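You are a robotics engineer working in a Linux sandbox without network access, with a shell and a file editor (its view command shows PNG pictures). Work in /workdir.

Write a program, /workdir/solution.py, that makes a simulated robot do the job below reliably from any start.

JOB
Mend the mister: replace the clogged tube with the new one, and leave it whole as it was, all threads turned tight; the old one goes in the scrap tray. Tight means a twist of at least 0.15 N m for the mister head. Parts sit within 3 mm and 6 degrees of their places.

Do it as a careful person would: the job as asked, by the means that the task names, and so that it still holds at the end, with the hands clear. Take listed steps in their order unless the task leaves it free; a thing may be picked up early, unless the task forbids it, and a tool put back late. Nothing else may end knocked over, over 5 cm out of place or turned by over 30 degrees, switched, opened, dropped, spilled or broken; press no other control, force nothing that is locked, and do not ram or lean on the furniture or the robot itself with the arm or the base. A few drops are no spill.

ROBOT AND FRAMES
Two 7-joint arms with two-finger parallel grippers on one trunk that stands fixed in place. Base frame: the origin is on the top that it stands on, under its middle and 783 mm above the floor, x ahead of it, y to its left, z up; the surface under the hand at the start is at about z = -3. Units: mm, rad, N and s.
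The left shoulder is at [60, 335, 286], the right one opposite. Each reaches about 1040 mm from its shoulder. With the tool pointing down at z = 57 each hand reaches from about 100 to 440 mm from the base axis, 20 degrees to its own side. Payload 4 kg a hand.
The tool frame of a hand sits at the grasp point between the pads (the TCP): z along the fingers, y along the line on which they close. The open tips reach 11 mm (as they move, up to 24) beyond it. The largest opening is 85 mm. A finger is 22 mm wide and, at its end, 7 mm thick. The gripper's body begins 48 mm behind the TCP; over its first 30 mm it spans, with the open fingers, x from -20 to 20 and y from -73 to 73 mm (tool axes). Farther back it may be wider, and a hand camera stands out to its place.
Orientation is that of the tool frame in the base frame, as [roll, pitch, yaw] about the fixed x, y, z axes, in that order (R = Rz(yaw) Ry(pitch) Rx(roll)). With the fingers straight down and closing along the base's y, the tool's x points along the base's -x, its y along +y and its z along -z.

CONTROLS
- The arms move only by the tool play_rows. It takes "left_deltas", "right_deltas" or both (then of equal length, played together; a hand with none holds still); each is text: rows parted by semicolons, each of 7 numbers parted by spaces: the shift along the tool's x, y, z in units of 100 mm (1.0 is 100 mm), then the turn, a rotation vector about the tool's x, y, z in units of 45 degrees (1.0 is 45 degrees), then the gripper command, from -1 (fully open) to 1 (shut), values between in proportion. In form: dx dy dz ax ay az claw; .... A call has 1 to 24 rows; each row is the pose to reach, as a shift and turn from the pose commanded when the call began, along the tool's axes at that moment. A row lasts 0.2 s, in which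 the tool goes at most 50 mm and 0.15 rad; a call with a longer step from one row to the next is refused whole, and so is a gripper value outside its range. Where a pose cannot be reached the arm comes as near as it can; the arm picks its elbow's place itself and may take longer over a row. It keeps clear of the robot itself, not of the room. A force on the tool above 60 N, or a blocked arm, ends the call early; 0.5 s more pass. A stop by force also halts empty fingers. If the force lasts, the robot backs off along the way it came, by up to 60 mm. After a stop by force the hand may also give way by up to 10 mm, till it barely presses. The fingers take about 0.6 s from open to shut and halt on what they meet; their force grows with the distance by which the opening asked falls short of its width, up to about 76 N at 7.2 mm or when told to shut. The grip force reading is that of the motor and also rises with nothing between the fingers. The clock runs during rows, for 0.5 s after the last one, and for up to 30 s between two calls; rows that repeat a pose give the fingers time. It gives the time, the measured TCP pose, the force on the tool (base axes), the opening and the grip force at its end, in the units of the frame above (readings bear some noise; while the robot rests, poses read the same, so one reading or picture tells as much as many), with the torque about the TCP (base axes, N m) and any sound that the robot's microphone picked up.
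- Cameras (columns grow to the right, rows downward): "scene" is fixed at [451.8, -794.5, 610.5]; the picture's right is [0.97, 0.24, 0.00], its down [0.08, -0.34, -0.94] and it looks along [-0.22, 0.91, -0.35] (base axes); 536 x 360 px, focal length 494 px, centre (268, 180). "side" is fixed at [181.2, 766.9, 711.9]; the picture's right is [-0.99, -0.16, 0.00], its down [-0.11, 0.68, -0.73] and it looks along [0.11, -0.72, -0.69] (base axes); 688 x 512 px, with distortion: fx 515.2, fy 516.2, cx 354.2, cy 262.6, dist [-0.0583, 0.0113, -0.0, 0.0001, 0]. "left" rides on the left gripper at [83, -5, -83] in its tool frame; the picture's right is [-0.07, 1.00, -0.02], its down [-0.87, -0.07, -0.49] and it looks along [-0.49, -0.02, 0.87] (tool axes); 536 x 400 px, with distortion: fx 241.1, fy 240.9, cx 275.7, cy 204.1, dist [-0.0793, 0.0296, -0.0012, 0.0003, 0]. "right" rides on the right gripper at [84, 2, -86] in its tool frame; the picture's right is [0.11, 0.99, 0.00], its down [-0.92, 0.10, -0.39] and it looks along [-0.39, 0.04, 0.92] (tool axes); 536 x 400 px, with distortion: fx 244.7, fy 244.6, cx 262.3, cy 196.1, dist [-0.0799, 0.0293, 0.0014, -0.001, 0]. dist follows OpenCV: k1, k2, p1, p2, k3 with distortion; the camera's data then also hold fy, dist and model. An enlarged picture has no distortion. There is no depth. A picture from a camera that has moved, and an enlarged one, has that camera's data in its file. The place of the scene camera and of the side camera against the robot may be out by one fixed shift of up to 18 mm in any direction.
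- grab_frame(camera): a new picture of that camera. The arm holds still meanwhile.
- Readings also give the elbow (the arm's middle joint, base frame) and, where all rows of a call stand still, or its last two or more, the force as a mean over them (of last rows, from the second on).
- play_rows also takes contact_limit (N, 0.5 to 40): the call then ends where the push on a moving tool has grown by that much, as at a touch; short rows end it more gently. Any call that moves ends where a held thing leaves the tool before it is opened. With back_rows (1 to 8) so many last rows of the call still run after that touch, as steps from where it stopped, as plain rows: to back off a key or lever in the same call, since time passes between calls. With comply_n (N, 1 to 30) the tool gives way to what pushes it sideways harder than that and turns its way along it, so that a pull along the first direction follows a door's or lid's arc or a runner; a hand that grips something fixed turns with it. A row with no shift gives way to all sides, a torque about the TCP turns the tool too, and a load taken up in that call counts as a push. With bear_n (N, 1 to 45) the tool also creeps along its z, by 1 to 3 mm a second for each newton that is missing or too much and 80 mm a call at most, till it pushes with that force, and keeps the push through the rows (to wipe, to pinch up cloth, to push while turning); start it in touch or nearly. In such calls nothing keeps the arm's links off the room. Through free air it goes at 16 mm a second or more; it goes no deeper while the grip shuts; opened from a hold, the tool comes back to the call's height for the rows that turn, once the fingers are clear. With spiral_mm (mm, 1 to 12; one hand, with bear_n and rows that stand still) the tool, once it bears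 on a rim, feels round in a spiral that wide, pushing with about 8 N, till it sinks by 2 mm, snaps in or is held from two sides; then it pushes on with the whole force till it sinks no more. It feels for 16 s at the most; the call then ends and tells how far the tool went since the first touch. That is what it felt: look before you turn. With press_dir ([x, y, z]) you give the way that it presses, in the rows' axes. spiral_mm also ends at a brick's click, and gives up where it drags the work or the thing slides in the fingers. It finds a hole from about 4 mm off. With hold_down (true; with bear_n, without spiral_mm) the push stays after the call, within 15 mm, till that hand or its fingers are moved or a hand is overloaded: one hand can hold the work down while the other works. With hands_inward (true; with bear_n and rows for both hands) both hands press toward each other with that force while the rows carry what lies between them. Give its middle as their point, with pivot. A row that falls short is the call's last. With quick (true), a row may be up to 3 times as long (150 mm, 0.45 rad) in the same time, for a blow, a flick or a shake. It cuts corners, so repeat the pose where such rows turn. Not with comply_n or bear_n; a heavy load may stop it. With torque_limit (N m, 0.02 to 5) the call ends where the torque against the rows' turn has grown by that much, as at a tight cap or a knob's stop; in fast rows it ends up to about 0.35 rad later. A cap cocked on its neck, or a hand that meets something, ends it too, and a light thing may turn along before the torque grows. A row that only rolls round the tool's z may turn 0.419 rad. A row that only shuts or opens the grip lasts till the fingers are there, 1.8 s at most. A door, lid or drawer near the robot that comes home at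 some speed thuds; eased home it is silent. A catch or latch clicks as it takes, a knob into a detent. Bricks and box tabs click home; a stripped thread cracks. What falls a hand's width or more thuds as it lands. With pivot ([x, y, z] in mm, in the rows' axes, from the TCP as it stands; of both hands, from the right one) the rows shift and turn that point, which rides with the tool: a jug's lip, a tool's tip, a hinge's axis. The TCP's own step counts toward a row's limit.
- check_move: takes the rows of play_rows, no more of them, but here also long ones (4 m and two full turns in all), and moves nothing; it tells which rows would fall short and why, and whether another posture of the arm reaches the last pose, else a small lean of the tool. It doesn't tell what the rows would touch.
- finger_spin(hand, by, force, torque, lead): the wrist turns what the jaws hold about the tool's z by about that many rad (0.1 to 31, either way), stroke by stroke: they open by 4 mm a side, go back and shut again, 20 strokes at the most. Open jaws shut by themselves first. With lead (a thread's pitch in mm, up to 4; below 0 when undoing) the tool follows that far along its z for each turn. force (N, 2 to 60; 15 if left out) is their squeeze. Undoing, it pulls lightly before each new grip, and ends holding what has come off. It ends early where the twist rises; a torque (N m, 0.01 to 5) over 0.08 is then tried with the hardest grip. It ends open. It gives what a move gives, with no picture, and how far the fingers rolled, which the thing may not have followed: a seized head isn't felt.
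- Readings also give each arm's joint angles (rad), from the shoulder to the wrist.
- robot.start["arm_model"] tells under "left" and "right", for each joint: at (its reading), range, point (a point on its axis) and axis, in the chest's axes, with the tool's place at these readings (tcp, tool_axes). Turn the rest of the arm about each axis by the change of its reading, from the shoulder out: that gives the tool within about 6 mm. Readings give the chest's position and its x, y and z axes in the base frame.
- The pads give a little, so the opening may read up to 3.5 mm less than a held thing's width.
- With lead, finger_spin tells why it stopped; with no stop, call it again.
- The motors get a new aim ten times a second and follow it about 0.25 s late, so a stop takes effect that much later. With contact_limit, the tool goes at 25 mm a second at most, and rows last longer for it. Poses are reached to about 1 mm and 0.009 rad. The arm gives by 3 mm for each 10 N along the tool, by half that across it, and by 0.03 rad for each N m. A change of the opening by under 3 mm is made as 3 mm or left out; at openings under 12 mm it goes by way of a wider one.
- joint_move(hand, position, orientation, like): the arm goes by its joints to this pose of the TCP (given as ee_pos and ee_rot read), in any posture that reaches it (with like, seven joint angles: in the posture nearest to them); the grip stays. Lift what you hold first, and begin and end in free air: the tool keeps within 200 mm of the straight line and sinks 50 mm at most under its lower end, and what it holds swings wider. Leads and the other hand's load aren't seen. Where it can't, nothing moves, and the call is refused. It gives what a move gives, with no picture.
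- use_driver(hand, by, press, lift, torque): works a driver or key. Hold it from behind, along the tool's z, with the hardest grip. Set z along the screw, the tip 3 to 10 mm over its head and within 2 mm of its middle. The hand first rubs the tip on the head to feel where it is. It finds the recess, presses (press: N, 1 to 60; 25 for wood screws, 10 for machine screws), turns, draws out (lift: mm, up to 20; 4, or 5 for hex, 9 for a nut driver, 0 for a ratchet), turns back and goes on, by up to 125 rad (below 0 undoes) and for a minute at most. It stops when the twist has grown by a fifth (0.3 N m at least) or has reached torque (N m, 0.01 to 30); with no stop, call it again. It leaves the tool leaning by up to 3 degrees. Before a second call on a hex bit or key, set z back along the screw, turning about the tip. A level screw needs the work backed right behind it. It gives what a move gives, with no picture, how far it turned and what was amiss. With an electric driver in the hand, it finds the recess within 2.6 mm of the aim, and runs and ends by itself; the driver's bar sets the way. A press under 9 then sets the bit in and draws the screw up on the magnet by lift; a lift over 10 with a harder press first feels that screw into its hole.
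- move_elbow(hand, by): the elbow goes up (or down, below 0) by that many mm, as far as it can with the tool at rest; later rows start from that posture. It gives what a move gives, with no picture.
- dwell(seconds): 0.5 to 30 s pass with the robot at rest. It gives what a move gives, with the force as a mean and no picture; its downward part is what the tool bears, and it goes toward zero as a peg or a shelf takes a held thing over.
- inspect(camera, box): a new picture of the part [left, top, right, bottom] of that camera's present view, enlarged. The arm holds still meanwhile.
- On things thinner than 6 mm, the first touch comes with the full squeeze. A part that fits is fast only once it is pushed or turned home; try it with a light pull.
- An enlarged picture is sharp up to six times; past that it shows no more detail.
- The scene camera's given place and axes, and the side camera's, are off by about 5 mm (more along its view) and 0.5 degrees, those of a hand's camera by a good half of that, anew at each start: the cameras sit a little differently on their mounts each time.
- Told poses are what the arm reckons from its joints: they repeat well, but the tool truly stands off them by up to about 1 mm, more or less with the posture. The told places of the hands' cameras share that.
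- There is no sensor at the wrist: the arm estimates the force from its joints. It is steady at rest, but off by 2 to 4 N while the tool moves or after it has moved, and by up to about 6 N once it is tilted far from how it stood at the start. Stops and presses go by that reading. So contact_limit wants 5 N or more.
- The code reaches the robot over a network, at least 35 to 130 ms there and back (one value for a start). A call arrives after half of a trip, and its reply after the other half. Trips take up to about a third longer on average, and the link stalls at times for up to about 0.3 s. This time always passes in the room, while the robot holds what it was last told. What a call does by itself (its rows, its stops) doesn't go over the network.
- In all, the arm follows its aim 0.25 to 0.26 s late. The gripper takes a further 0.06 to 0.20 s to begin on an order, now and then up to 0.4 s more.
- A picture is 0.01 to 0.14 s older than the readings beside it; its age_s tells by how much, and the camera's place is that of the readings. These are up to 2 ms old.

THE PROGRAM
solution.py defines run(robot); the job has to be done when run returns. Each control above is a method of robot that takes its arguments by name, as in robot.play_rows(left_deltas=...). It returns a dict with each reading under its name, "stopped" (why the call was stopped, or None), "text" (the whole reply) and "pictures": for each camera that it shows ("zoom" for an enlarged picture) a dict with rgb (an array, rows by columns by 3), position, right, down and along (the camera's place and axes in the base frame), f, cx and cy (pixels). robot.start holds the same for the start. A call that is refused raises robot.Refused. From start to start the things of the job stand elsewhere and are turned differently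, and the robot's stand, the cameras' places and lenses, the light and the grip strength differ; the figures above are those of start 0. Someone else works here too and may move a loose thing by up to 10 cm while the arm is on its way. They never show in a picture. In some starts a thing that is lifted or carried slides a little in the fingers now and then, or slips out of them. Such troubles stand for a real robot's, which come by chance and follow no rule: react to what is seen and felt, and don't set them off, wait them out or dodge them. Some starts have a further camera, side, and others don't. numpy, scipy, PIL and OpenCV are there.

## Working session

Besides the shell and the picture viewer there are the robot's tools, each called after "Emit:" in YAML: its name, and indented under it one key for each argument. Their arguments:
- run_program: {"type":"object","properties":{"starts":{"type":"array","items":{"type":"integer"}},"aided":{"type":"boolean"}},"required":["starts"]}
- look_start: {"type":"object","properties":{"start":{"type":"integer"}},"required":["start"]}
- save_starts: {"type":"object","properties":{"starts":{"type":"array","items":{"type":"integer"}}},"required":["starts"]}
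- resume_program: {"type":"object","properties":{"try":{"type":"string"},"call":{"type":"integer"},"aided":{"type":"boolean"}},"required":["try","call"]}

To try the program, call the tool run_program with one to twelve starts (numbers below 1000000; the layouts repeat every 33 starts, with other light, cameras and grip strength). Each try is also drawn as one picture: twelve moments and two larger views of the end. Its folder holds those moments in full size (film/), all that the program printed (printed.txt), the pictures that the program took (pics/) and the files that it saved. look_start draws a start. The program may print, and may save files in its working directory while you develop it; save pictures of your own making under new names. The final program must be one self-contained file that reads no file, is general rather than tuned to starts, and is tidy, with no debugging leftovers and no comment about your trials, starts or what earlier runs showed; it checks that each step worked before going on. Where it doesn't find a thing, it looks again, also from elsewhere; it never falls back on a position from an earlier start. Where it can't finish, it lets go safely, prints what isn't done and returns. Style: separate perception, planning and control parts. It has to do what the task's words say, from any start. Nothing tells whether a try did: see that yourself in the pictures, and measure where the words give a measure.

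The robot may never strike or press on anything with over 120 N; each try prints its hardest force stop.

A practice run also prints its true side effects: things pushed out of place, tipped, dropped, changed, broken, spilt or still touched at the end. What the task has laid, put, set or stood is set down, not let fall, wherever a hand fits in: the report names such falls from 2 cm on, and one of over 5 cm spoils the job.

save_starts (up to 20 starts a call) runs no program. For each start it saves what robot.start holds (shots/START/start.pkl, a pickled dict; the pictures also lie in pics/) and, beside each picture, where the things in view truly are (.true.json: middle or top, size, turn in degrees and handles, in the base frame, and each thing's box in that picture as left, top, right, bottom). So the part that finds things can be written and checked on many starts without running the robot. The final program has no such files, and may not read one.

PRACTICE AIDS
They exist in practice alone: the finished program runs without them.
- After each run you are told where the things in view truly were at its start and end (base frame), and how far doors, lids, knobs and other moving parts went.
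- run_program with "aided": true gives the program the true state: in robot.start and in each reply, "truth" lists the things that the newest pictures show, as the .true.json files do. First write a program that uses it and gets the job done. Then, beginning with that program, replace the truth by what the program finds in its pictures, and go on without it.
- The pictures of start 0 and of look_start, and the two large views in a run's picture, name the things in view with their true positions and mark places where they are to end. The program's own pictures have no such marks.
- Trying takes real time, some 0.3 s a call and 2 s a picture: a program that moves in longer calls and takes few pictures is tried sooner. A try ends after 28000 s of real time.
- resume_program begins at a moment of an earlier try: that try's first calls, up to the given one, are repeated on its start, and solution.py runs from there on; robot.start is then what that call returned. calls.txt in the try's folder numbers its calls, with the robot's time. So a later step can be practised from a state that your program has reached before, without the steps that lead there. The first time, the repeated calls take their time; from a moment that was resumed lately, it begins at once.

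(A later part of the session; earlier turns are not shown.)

Emit:
run_program:
  starts: [1,3,7,22]
  aided: true

```text
start 1: the program ran to its end; ended at 562 s after 260 calls; force stops 0; side effects: none; picture: runs/023_start1/film.png
truly, at the start (base frame, mm): mister bottle middle [357.0, 219.0, 51.0], turned -141.0 degrees; new tube middle [348.0, 366.0, 62.0], turned 123.0 degrees; mister head middle [368.0, 227.0, 127.0], turned -141.0 degrees; scrap top [231.0, 374.0, -4.0], turned -95.0 degrees; tube holder middle [348.0, 366.0, 32.0], turned -84.0 degrees; lint roller middle [432.0, 708.0, 134.0], turned -67.0 degrees; lid middle [633.0, 677.0, 377.0], turned -93.0 degrees; iron rest middle [275.0, -77.0, 4.0], turned -95.0 degrees; scrap tray middle [231.0, 374.0, 7.0], turned -95.0 degrees; laundry detergent middle [633.0, 677.0, 252.0], turned -93.0 degrees; white napkin middle [568.0, 211.0, -7.0], its own corners [[393.0, 404.0, -7.0], [382.0, 57.0, -7.0], [724.0, 33.0, -6.0], [736.0, 380.0, -7.0]], 100% lying open
truly, at the end (base frame, mm): mister bottle middle [356.0, 218.0, 51.0], turned -142.0 degrees; new tube middle [356.0, 218.0, 66.0], turned 65.0 degrees; mister head middle [385.0, 292.0, 7.0], turned 137.0 degrees; clogged tube middle [223.0, 384.0, 5.0], turned -10.0 degrees; scrap top [231.0, 374.0, -4.0], turned -95.0 degrees; iron rest middle [275.0, -77.0, 4.0], turned -95.0 degrees; tube holder middle [348.0, 366.0, 32.0], turned -84.0 degrees; scrap tray middle [231.0, 374.0, 7.0], turned -95.0 degrees; cream shawl middle [551.0, -288.0, 77.0], its own corners [[444.0, -123.0, 75.0], [413.0, -430.0, 76.0], [419.0, -428.0, 81.0], [448.0, -125.0, 81.0]], 28% lying open; maroon wrap middle [527.0, -304.0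, 58.0], its own corners [[429.0, -121.0, 53.0], [396.0, -480.0, 54.0], [402.0, -474.0, 59.0], [434.0, -124.0, 58.0]], 29% lying open; green scarf middle [522.0, -300.0, 45.0], its own corners [[423.0, -120.0, 42.0], [391.0, -464.0, 43.0], [397.0, -462.0, 45.0], [429.0, -122.0, 44.0]], 28% lying open; white napkin middle [568.0, 211.0, -7.0], its own corners [[393.0, 402.0, -7.0], [382.0, 58.0, -7.0], [724.0, 33.0, -7.0], [736.0, 380.0, -7.0]], 100% lying open; striped towel middle [541.0, -304.0, 31.0], its own corners [[429.0, -115.0, 26.0], [397.0, -468.0, 27.0], [402.0, -469.0, 33.0], [434.0, -118.0, 32.0]], 27% lying open
DROP L mister head at [357. 219. 152.] call 70
Trying to take the head off: the mister head slipped out of the fingers.
DROP H mister head at [401. 295.  40.] call 90
Trying to take the head off: the mister head slipped out of the fingers.
DROP L clogged tube at [356. 218.  85.] call 106
Trying to put the clogged tube in the scrap tray: the clogged tube slipped out of the fingers.
DROP H clogged tube at [235. 446.  70.] call 132
Trying to put the clogged tube in the scrap tray: the clogged tube slipped out of the fingers.
DROP L new tube at [347. 366.  43.] call 148
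Trying to put the new tube in: the new tube slipped out of the fingers.
DROP H new tube at [357. 221. 124.] call 177
Trying to put the new tube in: the new tube slipped out of the fingers.
Trying to screw the head on tight: there is no room to grip the mister head.
DROP L mister head at [387. 301.  73.] call 227
Trying to screw the head on tight: the mister head slipped out of the fingers.
Trying to screw the head on tight: there is no room to grip the mister head.
Trying to screw the head on tight: there is no room to grip the mister head.
Trying to screw the head on tight: there is no room to grip the mister head.
Trying to screw the head on tight: there is no room to grip the mister head.
Not done: screw the head on tight; let go of the bottle.

start 3: the program ran to its end; ended at 674 s after 344 calls; force stops 0; side effects: ms old was dropped, not set down; picture: runs/023_start3/film.png
truly, at the start (base frame, mm): mister bottle middle [340.0, 193.0, 55.0], turned -178.0 degrees; new tube middle [283.0, 321.0, 67.0], turned -46.0 degrees; mister head middle [327.0, 189.0, 136.0], turned 16.0 degrees; scrap top [188.0, 323.0, -3.0], turned -84.0 degrees; iron rest middle [324.0, -101.0, 6.0], turned -81.0 degrees; tube holder middle [283.0, 321.0, 35.0], turned -126.0 degrees; white napkin middle [540.0, 249.0, -7.0], its own corners [[323.0, 394.0, -6.0], [396.0, 55.0, -7.0], [734.0, 113.0, -6.0], [663.0, 453.0, -6.0]], 100% lying open; scrap tray middle [188.0, 323.0, 7.0], turned -84.0 degrees; cream shawl middle [643.0, -240.0, 78.0], its own corners [[499.0, -105.0, 76.0], [543.0, -411.0, 76.0], [548.0, -408.0, 82.0], [504.0, -106.0, 82.0]], 28% lying open; maroon wrap middle [623.0, -261.0, 58.0], its own corners [[484.0, -107.0, 54.0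], [538.0, -463.0, 55.0], [542.0, -456.0, 59.0], [489.0, -108.0, 59.0]], 29% lying open; green scarf middle [617.0, -259.0, 45.0], its own corners [[478.0, -107.0, 42.0], [530.0, -449.0, 43.0], [535.0, -446.0, 45.0], [484.0, -108.0, 44.0]], 28% lying open
truly, at the end (base frame, mm): mister bottle middle [341.0, 194.0, 55.0], turned -177.0 degrees; new tube middle [341.0, 193.0, 71.0], turned 34.0 degrees; mister head middle [315.0, 293.0, 22.0], turned -119.0 degrees; clogged tube middle [187.0, 343.0, 7.0], turned -171.0 degrees; scrap top [188.0, 323.0, -3.0], turned -84.0 degrees; iron rest middle [324.0, -101.0, 6.0], turned -81.0 degrees; tube holder middle [284.0, 321.0, 35.0], turned -126.0 degrees; scrap tray middle [188.0, 323.0, 7.0], turned -84.0 degrees; white napkin middle [540.0, 249.0, -6.0], its own corners [[324.0, 392.0, -6.0], [395.0, 59.0, -7.0], [734.0, 113.0, -6.0], [663.0, 453.0, -6.0]], 100% lying open
DROP L mister head at [340. 194. 134.] call 61
Trying to take the head off: the mister head slipped out of the fingers.
DROP H mister head at [385. 277.  45.] call 81
Trying to take the head off: the mister head slipped out of the fingers.
DROP L clogged tube at [341. 194.  75.] call 96
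Trying to put the clogged tube in the scrap tray: the clogged tube slipped out of the fingers.
DROP H clogged tube at [182. 398.  75.] call 120
Trying to put the clogged tube in the scrap tray: the clogged tube slipped out of the fingers.
DROP L new tube at [284. 319.  48.] call 136
Trying to put the new tube in: the new tube slipped out of the fingers.
DROP H new tube at [340. 192. 133.] call 159
Trying to put the new tube in: the new tube slipped out of the fingers.
Trying to screw the head on tight: there is no room to grip the mister head.
DROP L mister head at [414. 273.  55.] call 212
Trying to screw the head on tight: the mister head slipped out of the fingers.
DROP H mister head at [339. 292.  65.] call 240
Trying to screw the head on tight: the mister head slipped out of the fingers.
Trying to screw the head on tight: the mister head does not go onto the neck.
Trying to screw the head on tight: the mister head does not go onto the neck.
Trying to screw the head on tight: the mister head does not go onto the neck.
Not done: screw the head on tight; let go of the bottle.

start 7: the program ran to its end; ended at 576 s after 274 calls; force stops 0; side effects: none; picture: runs/023_start7/film.png
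truly, at the start (base frame, mm): mister bottle middle [273.0, 78.0, 65.0], turned 156.0 degrees; new tube middle [351.0, 187.0, 77.0], turned -128.0 degrees; mister head middle [270.0, 92.0, 152.0], turned -77.0 degrees; scrap top [248.0, 268.0, 2.0], turned -85.0 degrees; lint roller middle [503.0, 553.0, 140.0], turned -128.0 degrees; tube holder middle [351.0, 187.0, 43.0], turned -70.0 degrees; scrap tray middle [248.0, 268.0, 13.0], turned -85.0 degrees; white napkin middle [567.0, 84.0, -1.0], its own corners [[406.0, 289.0, -1.0], [370.0, -57.0, -2.0], [710.0, -105.0, -1.0], [747.0, 240.0, -1.0]], 100% lying open; laundry detergent middle [701.0, 464.0, 257.0], turned -117.0 degrees; iron rest middle [282.0, -207.0, 12.0], turned -90.0 degrees
truly, at the end (base frame, mm): mister bottle middle [273.0, 77.0, 65.0], turned 160.0 degrees; new tube middle [274.0, 77.0, 82.0], turned -108.0 degrees; mister head middle [318.0, 241.0, 15.0], turned 105.0 degrees; clogged tube middle [262.0, 281.0, 13.0], turned -176.0 degrees; scrap top [248.0, 268.0, 2.0], turned -85.0 degrees; tube holder middle [351.0, 187.0, 43.0], turned -70.0 degrees; scrap tray middle [248.0, 268.0, 13.0], turned -85.0 degrees; iron rest middle [282.0, -207.0, 12.0], turned -90.0 degrees; lint roller middle [503.0, 553.0, 140.0], turned -128.0 degrees; white napkin middle [567.0, 84.0, -1.0], its own corners [[406.0, 289.0, -1.0], [371.0, -56.0, -2.0], [710.0, -105.0, 0.0], [747.0, 240.0, -1.0]], 100% lying open
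DROP L mister head at [273.  77. 164.] call 74
Trying to take the head off: the mister head slipped out of the fingers.
DROP H mister head at [385.  77.  44.] call 94
Trying to take the head off: the mister head slipped out of the fingers.
DROP L clogged tube at [274.  77. 105.] call 109
Trying to put the clogged tube in the scrap tray: the clogged tube slipped out of the fingers.
DROP H clogged tube at [242. 344.  75.] call 136
Trying to put the clogged tube in the scrap tray: the clogged tube slipped out of the fingers.
DROP L new tube at [350. 187. 126.] call 152
Trying to put the new tube in: the new tube slipped out of the fingers.
DROP H new tube at [273.  76. 149.] call 176
Trying to put the new tube in: the new tube slipped out of the fingers.
DROP L mister head at [382.  79.  27.] call 219
Trying to screw the head on tight: the mister head slipped out of the fingers.
DROP H mister head at [274.  77. 167.] call 243
Trying to screw the head on tight: the mister head slipped out of the fingers.
Trying to screw the head on tight: there is no room to grip the mister head.
Trying to screw the head on tight: there is no room to grip the mister head.
Trying to screw the head on tight: there is no room to grip the mister head.
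Trying to screw the head on tight: there is no room to grip the mister head.
Not done: screw the head on tight; let go of the bottle.

start 22: the program ran to its end; ended at 1092 s after 394 calls; force stops 0; side effects: none; picture: runs/023_start22/film.png
truly, at the start (base frame, mm): mister bottle middle [204.0, 414.0, 57.0], turned -179.0 degrees; new tube middle [223.0, 558.0, 68.0], turned 26.0 degrees; mister head middle [199.0, 401.0, 135.0], turned 71.0 degrees; scrap top [113.0, 582.0, 1.0], turned -83.0 degrees; cream shawl middle [558.0, 5.0, 82.0], its own corners [[420.0, 145.0, 79.0], [452.0, -162.0, 80.0], [457.0, -159.0, 86.0], [425.0, 144.0, 85.0]], 28% lying open; maroon wrap middle [538.0, -15.0, 62.0], its own corners [[405.0, 144.0, 57.0], [446.0, -214.0, 58.0], [450.0, -207.0, 63.0], [410.0, 142.0, 63.0]], 29% lying open; green scarf middle [532.0, -13.0, 49.0], its own corners [[399.0, 144.0, 46.0], [438.0, -199.0, 47.0], [443.0, -196.0, 49.0], [405.0, 143.0, 48.0]], 28% lying open; striped towel middle [552.0, -12.0, 35.0], its own corners [[404.0, 150.0, 31.0], [444.0, -202.0, 32.0], [449.0, -202.0, 37.0], [410.0, 148.0, 36.0]], 27% lying open; iron rest middle [245.0, 156.0, 9.0], turned -84.0 degrees; navy towel middle [562.0, -1.0, 10.0], its own corners [[418.0, 158.0, 7.0], [458.0, -184.0, 7.0], [463.0, -184.0, 13.0], [424.0, 157.0, 14.0]], 28% lying open; tube holder middle [223.0, 558.0, 37.0], turned -44.0 degrees; white napkin middle [474.0, 498.0, -3.0], its own corners [[264.0, 651.0, -3.0], [323.0, 309.0, -3.0], [663.0, 354.0, -2.0], [605.0, 697.0, -3.0]], 100% lying open
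truly, at the end (base frame, mm): mister bottle middle [206.0, 416.0, 57.0], turned -172.0 degrees; new tube middle [206.0, 416.0, 71.0], turned -87.0 degrees; mister head middle [-46.0, 548.0, 12.0], turned -179.0 degrees; clogged tube middle [122.0, 572.0, 10.0], turned 150.0 degrees; scrap top [113.0, 582.0, 1.0], turned -83.0 degrees; maroon wrap middle [538.0, -15.0, 62.0], its own corners [[405.0, 144.0, 57.0], [446.0, -214.0, 58.0], [450.0, -207.0, 63.0], [410.0, 142.0, 63.0]], 29% lying open; iron rest middle [245.0, 156.0, 9.0], turned -84.0 degrees; cream shawl middle [558.0, 5.0, 82.0], its own corners [[420.0, 145.0, 79.0], [452.0, -162.0, 80.0], [457.0, -159.0, 86.0], [425.0, 144.0, 85.0]], 28% lying open; green scarf middle [532.0, -13.0, 49.0], its own corners [[399.0, 144.0, 46.0], [438.0, -199.0, 47.0], [443.0, -196.0, 49.0], [405.0, 143.0, 48.0]], 28% lying open; striped towel middle [552.0, -12.0, 35.0], its own corners [[404.0, 150.0, 31.0], [444.0, -202.0, 32.0], [449.0, -202.0, 37.0], [410.0, 148.0, 36.0]], 27% lying open; navy towel middle [562.0, -1.0, 10.0], its own corners [[418.0, 158.0, 7.0], [458.0, -184.0, 7.0], [463.0, -184.0, 13.0], [424.0, 157.0, 14.0]], 28% lying open; tube holder middle [223.0, 558.0, 37.0], turned -44.0 degrees
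DROP L mister head at [203. 414. 137.] call 64
Trying to take the head off: the mister head slipped out of the fingers.
DROP H mister head at [265. 473.  42.] call 116
Trying to take the head off: the mister head slipped out of the fingers.
DROP L clogged tube at [205. 414. 102.] call 132
Trying to put the clogged tube in the scrap tray: the clogged tube slipped out of the fingers.
DROP H clogged tube at [121. 509.  75.] call 156
Trying to put the clogged tube in the scrap tray: the clogged tube slipped out of the fingers.
DROP L new tube at [223. 558.  81.] call 172
Trying to put the new tube in: the new tube slipped out of the fingers.
DROP H new tube at [205. 415. 131.] call 196
Trying to put the new tube in: the new tube slipped out of the fingers.
DROP L mister head at [265. 473.  52.] call 239
Trying to screw the head on tight: the mister head slipped out of the fingers.
DROP H mister head at [207. 414. 147.] call 266
Trying to screw the head on tight: the mister head slipped out of the fingers.
Trying to screw the head on tight: there is no room to grip the mister head.
Trying to screw the head on tight: there is no room to grip the mister head.
Trying to screw the head on tight: there is no room to grip the mister head.
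Trying to screw the head on tight: there is no room to grip the mister head.
Not done: screw the head on tight; let go of the bottle.
```

```bash
cd /workdir; ls; wc -l src/*.py; cat build.sh; cat fk.sh; cat lg.sh
```

```text
build.sh
dev
fk.sh
lg.sh
mont.py
pics
runs
shots
solution.py
src
start0
tab.py
  113 src/0_geometry.py
  231 src/1_shapes.py
  399 src/2_perception.py
  452 src/3_planning.py
  168 src/4_control.py
  361 src/5_job.py
 1724 total
#!/bin/bash
# build.sh stub|dev|final [extra files]
cd /workdir; m=$1; shift
case $m in
 stub) cat src/0_*.py src/1_*.py dev/stub.py src/3_*.py src/4_*.py src/5_*.py dev/log.py "$@";;
 dev) cat src/[0-9]_*.py dev/log.py dev/rec.py "$@";;
 final) cat src/[0-9]_*.py;;
esac > ${OUT:-solution.py}
#!/bin/bash
N=${N:-14} python /workdir/dev/fake.py "$@" | sed 's/there is //g; s/0, 0, 0, 0, 0,//; s/{.*}//; s/Trying: //g' | cut -c1-250
#!/bin/bash
# lg.sh RUN FROM TO : compact log
awk -v a=$2 -v b=$3 '$1>=a && $1<=b' /workdir/runs/$1/log.txt | sed -e 's/play_ //; s/stopped in row \([0-9]*\) (\w* hand): the \(\w*\)[^[]*/STOP\1 \2 /; s/\[.hardest.*//; s/, / /g; s/<[a-z_]* \[/ [/' | { if [ -z "$Q" ]; then sed -e 's/ q \[[^]]* \([-0-9.]*\)\]/ q7 \1/'; else cat; fi; } | cut -c1-${W:-230}
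```

```bash
cd /workdir; cat src/0_geometry.py src/1_shapes.py
```

```text
"""Mend the mister: swap its clogged dip tube for the new one.

The right hand holds the bottle from the side.  The left hand unscrews the
head and stands it on the table, lays the clogged tube in the scrap tray, puts
the new tube in the bottle and screws the head on until it is tight.

Parts: geometry, shapes, perception, planning, control, the job.
Units are mm, rad and N; a pose is a 4 x 4 matrix in the base frame.
"""
from functools import partial
from itertools import product

import cv2
import numpy as np
from scipy.sparse.csgraph import dijkstra
from scipy.spatial import ConvexHull
from scipy.spatial.distance import cdist
from scipy.spatial.transform import Rotation


class Trouble(Exception):
    """A step did not work out; it may be tried again."""


class OutOfReach(Trouble):
    """A hand or its camera can't get at something."""


class Refusal(Trouble):
    """The robot would not take a call."""


# ================================================================== geometry

X, Y, Z = np.eye(3)
TURN = 2 * np.pi


def unit(v):
    return v / np.maximum(np.linalg.norm(v, axis=-1, keepdims=True), 1e-9)


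def level(azimuth):
    """The level unit vector with this azimuth."""
    return np.array([np.cos(azimuth), np.sin(azimuth), 0.0])


def azimuth_of(v):
    return np.arctan2(v[1], v[0])


def pose(position=(0, 0, 0), turn=(0, 0, 0)):
    """The pose with this position and rotation vector."""
    result = np.eye(4)
    result[:3, :3] = cv2.Rodrigues(np.asarray(turn, float))[0]
    result[:3, 3] = position
    return result


def frame(position, y_axis, z_axis):
    """The pose with this position and these y and z axes."""
    result = np.eye(4)
    result[:3] = np.column_stack([np.cross(y_axis, z_axis), y_axis, z_axis, position])
    return result


def pointing(position, azimuth, dip):
    """A tool pose that points along an azimuth, dipping, with its camera above or ahead."""
    return frame(position, level(azimuth - np.pi / 2), level(azimuth) * np.cos(dip) - Z * np.sin(dip))


def shifted(start, shift):
    result = start.copy()
    result[..., :3, 3] += shift
    return result


def backed(tool, distance):
    return tool @ pose(-Z * distance)


def spins(where, count):
    """A pose turned about its own z in so many even steps."""
    return [where @ pose(turn=Z * TURN * k / count) for k in range(count)]


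def place(where, points):
    """Points given in the frame of a pose (or of a stack of poses), in the outer frame."""
    return points @ np.swapaxes(where[..., :3, :3], -1, -2) + where[..., None, :3, 3]


def offset(start, end):
    """The shift and rotation vector from one pose to another, in the axes of the first."""
    step = np.linalg.inv(start) @ end
    return step[:3, 3], Rotation.from_matrix(step[:3, :3]).as_rotvec()


def apart(start, end):
    """The distance and the angle between two poses."""
    return tuple(np.linalg.norm(part) for part in offset(start, end))


def tilt_of(where):
    return np.arccos(np.clip(where[2, 2], -1, 1))


def straight(start, end, step, angle_step=0.12):
    """Evenly spaced poses from after the start up to the end."""
    shift, turn = offset(start, end)
    count = int(max(np.linalg.norm(shift) / step, np.linalg.norm(turn) / angle_step)) + 1
    return [start @ pose(shift * k / count, turn * k / count) for k in range(1, count + 1)]


# ==================================================================== shapes
# Nominal sizes.  The mister, its tubes and the holder share one scale, which is measured.

BOTTLE_RADIUS, BOTTLE_WALL_TOP, NECK_TOP = 29.0, 80.0, 128.0
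HEAD_HEIGHT, HEAD_WIDTH, NOZZLE_REACH, COLLAR_RADIUS = 60.0, 24.0, 51.5, 18.2
HEAD_SEAT, THREAD_START, PITCH = 115.0, 122.0, 3.0
TUBE_LENGTH, FLANGE_TOP, FLANGE_RADIUS, STUB_RADIUS, FILTER_RADIUS = 139.0, 121.0, 13.0, 6.0, 6.0
TUBE_SEAT, HOLDER_SEAT = 10.0, 5.7
TRAY_SIZE, TRAY_WALL, TRAY_FLOOR = np.array([177.0, 67.0, 30.0]), 3.5, 4.0


def lathe(*profile):
    """The corners of a solid of revolution with these (radius, height) rings."""
    angles = np.arange(36) * TURN / 36
    return np.array([(r * np.cos(a), r * np.sin(a), z) for r, z in profile for a in angles])


def slab(half_width, outline, bevel=0.0):
    """The corners of an (x, z) outline drawn out along y, with bevelled sides."""
    outline = np.array(outline, float)
    middle, half = (outline.max(0) + outline.min(0)) / 2, np.ptp(outline, axis=0) / 2
    layers = [(half_width - bevel, outline), (half_width, middle + (outline - middle) * (1 - bevel / half))]
    return np.array([(x, side * y, z) for y, layer in layers for x, z in layer for side in (-1, 1)])


class Piece:
    """A convex, evenly coloured piece of a thing, with sample points along its edges."""

    def __init__(self, colour, corners):
        hull = ConvexHull(corners)
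        self.colour, self.corners = colour, corners[hull.vertices]
        self.planes = np.unique(hull.equations.round(5), axis=0)
        random = np.random.default_rng(0)
        samples = []
        for face, k in product(range(len(hull.simplices)), range(3)):
            other = hull.neighbors[face, k]
            normals = hull.equations[[face, other], :3]
            if other > face and normals[0] @ normals[1] < 1 - 1e-6:
                a, b = corners[np.delete(hull.simplices[face], k)]
                length = np.linalg.norm(b - a)
                samples += [(a + (b - a) * t / length, (b - a) / length, *normals)
                            for t in np.arange(random.uniform(0, 1.5), length, 1.5)]
        self.points, self.tangents, *self.normals = np.array(samples).transpose(1, 0, 2)
        self.middle = (corners.min(0) + corners.max(0)) / 2
        self.spokes = random.choice(self.points, 10) - self.middle


class Shape:
    """Convex pieces for seeing a thing, and balls (x, y, z, radius) for keeping clear of it.

    `mark` numbers its bulkiest piece.  `rests` are the tilts about x, in degrees, at which it can come to rest
    on a table, each with the cost of leaving it so.
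    """

    def __init__(self, pieces, balls, mark=0, rests=((0, 0),)):
        self.pieces = [Piece(*piece) for piece in pieces]
        self.balls, self.mark = np.array(balls, float), self.pieces[mark]
        self.corners = np.vstack([piece.corners for piece in self.pieces])
        self.round = not self.balls[:, :2].any()
        self.rests, self.rest_costs = zip(*((pose(turn=X * np.radians(tilt)), cost) for tilt, cost in rests))


def collar():
    return lathe((COLLAR_RADIUS, 0), (COLLAR_RADIUS, 17), (17.3, 21.5))


def bottle_shape(capped):
    top = ("white", collar() + Z * HEAD_SEAT) if capped else ("green", lathe((13.6, 108), (13.9, 126), (12.8, 128)))
    return Shape([("green", lathe((26.5, 0), (29, 2.5), (29, 80), (27.6, 84.8), (13.6, 108.6))), top],
                 [(0, 0, z, 30) for z in range(5, 81, 15)] + [(0, 0, 104, 18), (0, 0, 116, 16)])


def head_shape():
    shroud = [(37.5, 60), (39.7, 58), (39.5, 42), (13, 36), (-14, 36), (-20, 37.3), (-22.6, 40.5), (-13, 58), (-8, 60)]
    return Shape([("white", collar()),
                  ("white", lathe((11.5, 21), (11.5, 37))),
                  ("white", slab(12, shroud, 1.2)),
                  ("green", slab(7.8, [(38, 43.2), (50.2, 43.2), (51.2, 44.2), (51.2, 57.7), (50.2, 58.7), (38, 58.7)], 1)),
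                  ("green", slab(5.4, [(25.7, 41), (34, 42), (44.2, 7), (40.2, 5.7)]))],
                 [(0, 0, 15, 21), (-8, 0, 46, 16), (10, 0, 48, 16), (28, 0, 49, 16), (44, 0, 51, 12),
                  (33, 0, 29, 8), (38, 0, 18, 7), (41, 0, 10, 6)],
                 mark=2, rests=((0, 0), (98, 3), (-98, 3), (180, 15)))


def tube_shape(colour, filter_colour):
    return Shape([(filter_colour, lathe((3.6, 0), (6, 2.5), (6, 11), (3.5, 13.5))),
                  (colour, lathe((2.5, 12), (2.5, 97))),
                  (colour, lathe((3, 96), (9, 105.5), (9, 118.5))),
                  (colour, lathe((13, 118), (13, 121))),
                  (colour, lathe((6, 120.5), (6, 136.5), (4.6, 139)))],
                 [(0, 0, z, 6) for z in range(6, 100, 9)] + [(0, 0, 108, 9), (0, 0, 119, 13), (0, 0, 133, 6)],
                 mark=2, rests=((86.6, 0), (0, np.inf)))


def holder_shape():
    return Shape([("tan", lathe((24, 0), (24, 84), (22, 86)))], [(0, 0, z, 26) for z in range(6, 77, 14)])


def tray_shape():
    (x, y, top), r = TRAY_SIZE * (0.5, 0.5, 1), TRAY_WALL / 2 + 0.5
    corners = np.vstack([lathe((6, 0), (6, top)) + (u, v, 0) for u in (6 - x, x - 6) for v in (6 - y, y - 6)])
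    rim = [(along, side * (y - r)) for along in np.linspace(r - x, x - r, 26) for side in (-1, 1)]
    rim += [(side * (x - r), across) for across in np.linspace(r - y, y - r, 14)[1:-1] for side in (-1, 1)]
    return Shape([("red", corners)], [(*point, top - r, r) for point in rim])


class Thing:
    """A shape at a scale, and where it is believed to be (None while that is not known)."""

    def __init__(self, name, shape, scale=1.0, where=None):
        self.name, self.shape, self.scale, self.pose = name, shape, scale, where
        self.height_doubt = 3.0

    @property
    def position(self):
        return self.pose[:3, 3]

    def at_height(self, height):
        """The thing's own frame, moved up its axis by a nominal height."""
        return self.pose @ pose(Z * height * self.scale)

    def balls(self, where):
        balls = self.shape.balls
        return np.column_stack([place(where, balls[:, :3] * self.scale), balls[:, 3] * np.max(self.scale)])

    def upright(self):
        """The thing's pose with its tilt taken out, about the middle of its bulkiest piece."""
        middle = pose(self.shape.mark.middle * self.scale)
        return pose((self.pose @ middle)[:3, 3], Z * azimuth_of(self.pose[:3, 0])) @ np.linalg.inv(middle)

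    def lying(self):
        """The thing's pose once it has tipped over about its origin, the way it leans, and come to rest."""
        hinge = unit(np.cross(Z, self.pose[:3, 2]))
        return pose(self.position, hinge * (tilt_of(self.shape.rests[0]) - tilt_of(self.pose))) @ shifted(self.pose, -self.position)

    def depth(self, where):
        """How far below height 0 the thing reaches at a pose."""
        return -place(where, self.shape.corners * self.scale)[:, 2].min()

    def shift_to(self, where):
        """How far the thing at another pose would stand out from where it is."""
        return cdist(self.balls(where), self.balls(self.pose)).min(1).max()

    def solids(self):
        """For each piece, the planes that bound it in the base frame."""
        to_shape = np.linalg.inv(self.pose * np.append(np.ones(3) * self.scale, 1))
        return [piece.planes @ to_shape for piece in self.shape.pieces]


class Scene:
    """What is known of the table and of the things of the job."""

    def __init__(self):
        self.table = -5.0
        self.bottle = Thing("bottle", bottle_shape(capped=False))
        self.head = Thing("mister head", head_shape())
        self.old_tube = Thing("clogged tube", tube_shape("brown", "brown"))
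        self.new_tube = Thing("new tube", tube_shape("white", "blue"))
        self.holder = Thing("tube holder", holder_shape())
        self.tray = Thing("scrap tray", tray_shape(), np.ones(3))
        self.tubes = (self.old_tube, self.new_tube)
        self.parts = (self.head, *self.tubes)
        self.spots = self.spot_flaws = None

    @property
    def scale(self):
        return self.bottle.scale

    @scale.setter
    def scale(self, value):
        for thing in (self.bottle, self.head, self.old_tube, self.new_tube, self.holder):
            thing.scale = value

    def known(self):
        return [thing for thing in (self.bottle, self.holder, self.tray, *self.parts) if thing.pose is not None]

    def seats(self, part):
        """The stands that a part may sit on, each with a nominal height and the degrees by which it may lean there."""
        seats = {self.head: [(self.bottle, HEAD_SEAT, 2), (self.bottle, NECK_TOP - 3, 9)],
                 self.old_tube: [(self.bottle, TUBE_SEAT, 2)],
                 self.new_tube: [(self.holder, HOLDER_SEAT, 2), (self.bottle, TUBE_SEAT, 2)]}
        return seats.get(part, [])

    def height_on(self, thing, home):
        """The nominal height of a thing's origin in the frame of the bottle or holder."""
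        return offset(home.pose, thing.pose)[0][2] / self.scale

    def on_axis(self, thing, home):
        """Whether a thing stands on or in the bottle or holder."""
        relative = np.linalg.inv(home.pose) @ thing.pose
        return np.hypot(*relative[:2, 3]) < 22 and tilt_of(relative) < 0.5 and relative[2, 3] < (NECK_TOP + 8) * self.scale

    def stands_under(self, part):
        return [stand for stand in (self.bottle, self.holder) if part.pose is not None and self.on_axis(part, stand)]

    def seated(self, thing, seat):
        """Whether a thing sits straight on the bottle, down at the nominal height of its seat."""
        relative = np.linalg.inv(self.bottle.at_height(NECK_TOP)) @ thing.at_height(NECK_TOP - seat)
        return np.hypot(*relative[:2, 3]) < 6 and relative[2, 3] < 2.7 and tilt_of(relative) < np.radians(6)

    def head_on_thread(self):
        return self.seated(self.head, THREAD_START + 2)

    def in_tray(self, tube):
        ends = place(np.linalg.inv(self.tray.pose) @ tube.pose, np.outer([0, TUBE_LENGTH * tube.scale], Z))
        return (np.abs(ends) < TRAY_SIZE * self.tray.scale * (0.5, 0.5, 1.2)).all()


def finger_reach(opening):
    """How far the finger tips reach beyond the TCP at an opening."""
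    return np.sqrt(57.0 ** 2 - (opening / 2 - 5.5) ** 2) - 32.6


def finger_balls(opening):
    """Balls that cover the fingers' pads, in the tool frame."""
    tip, y = finger_reach(opening), opening / 2
    one = [(x, y + 3.5, tip - back, 4) for x in (-7.5, 0, 7.5) for back in (3.5, 11, 19, 27, 35)]
    one += [(0, y + 7, tip - back, 7) for back in (14, 24, 34)]
    return np.array([(x, side * y, z, r) for x, y, z, r in one for side in (-1, 1)])


def gripper_balls(opening):
    """Balls that cover the finger links, the gripper's body and its cameras, in the tool frame."""
    tip, y = finger_reach(opening), opening / 2
    link = [(y + 8, tip - 45), *np.linspace((y + 22, tip - 50), (54 + opening / 10, -66 - opening / 5), 4)]
    half = [(x, *point, 10) for point in link for x in (-10, 10)] + [(0, 22, -70, 24), (60, 25, -148, 26)]
    middle = [(85, 0, -97, 21), (55, 0, -112, 14), (-40, 0, -88, 19), (-40, 0, -104, 19)]
    middle += [(0, 0, -back, 42) for back in (120, 145, 175, 205, 240, 275)]
    return np.array([(x, side * y, z, r) for x, y, z, r in half for side in (-1, 1)] + middle)
```

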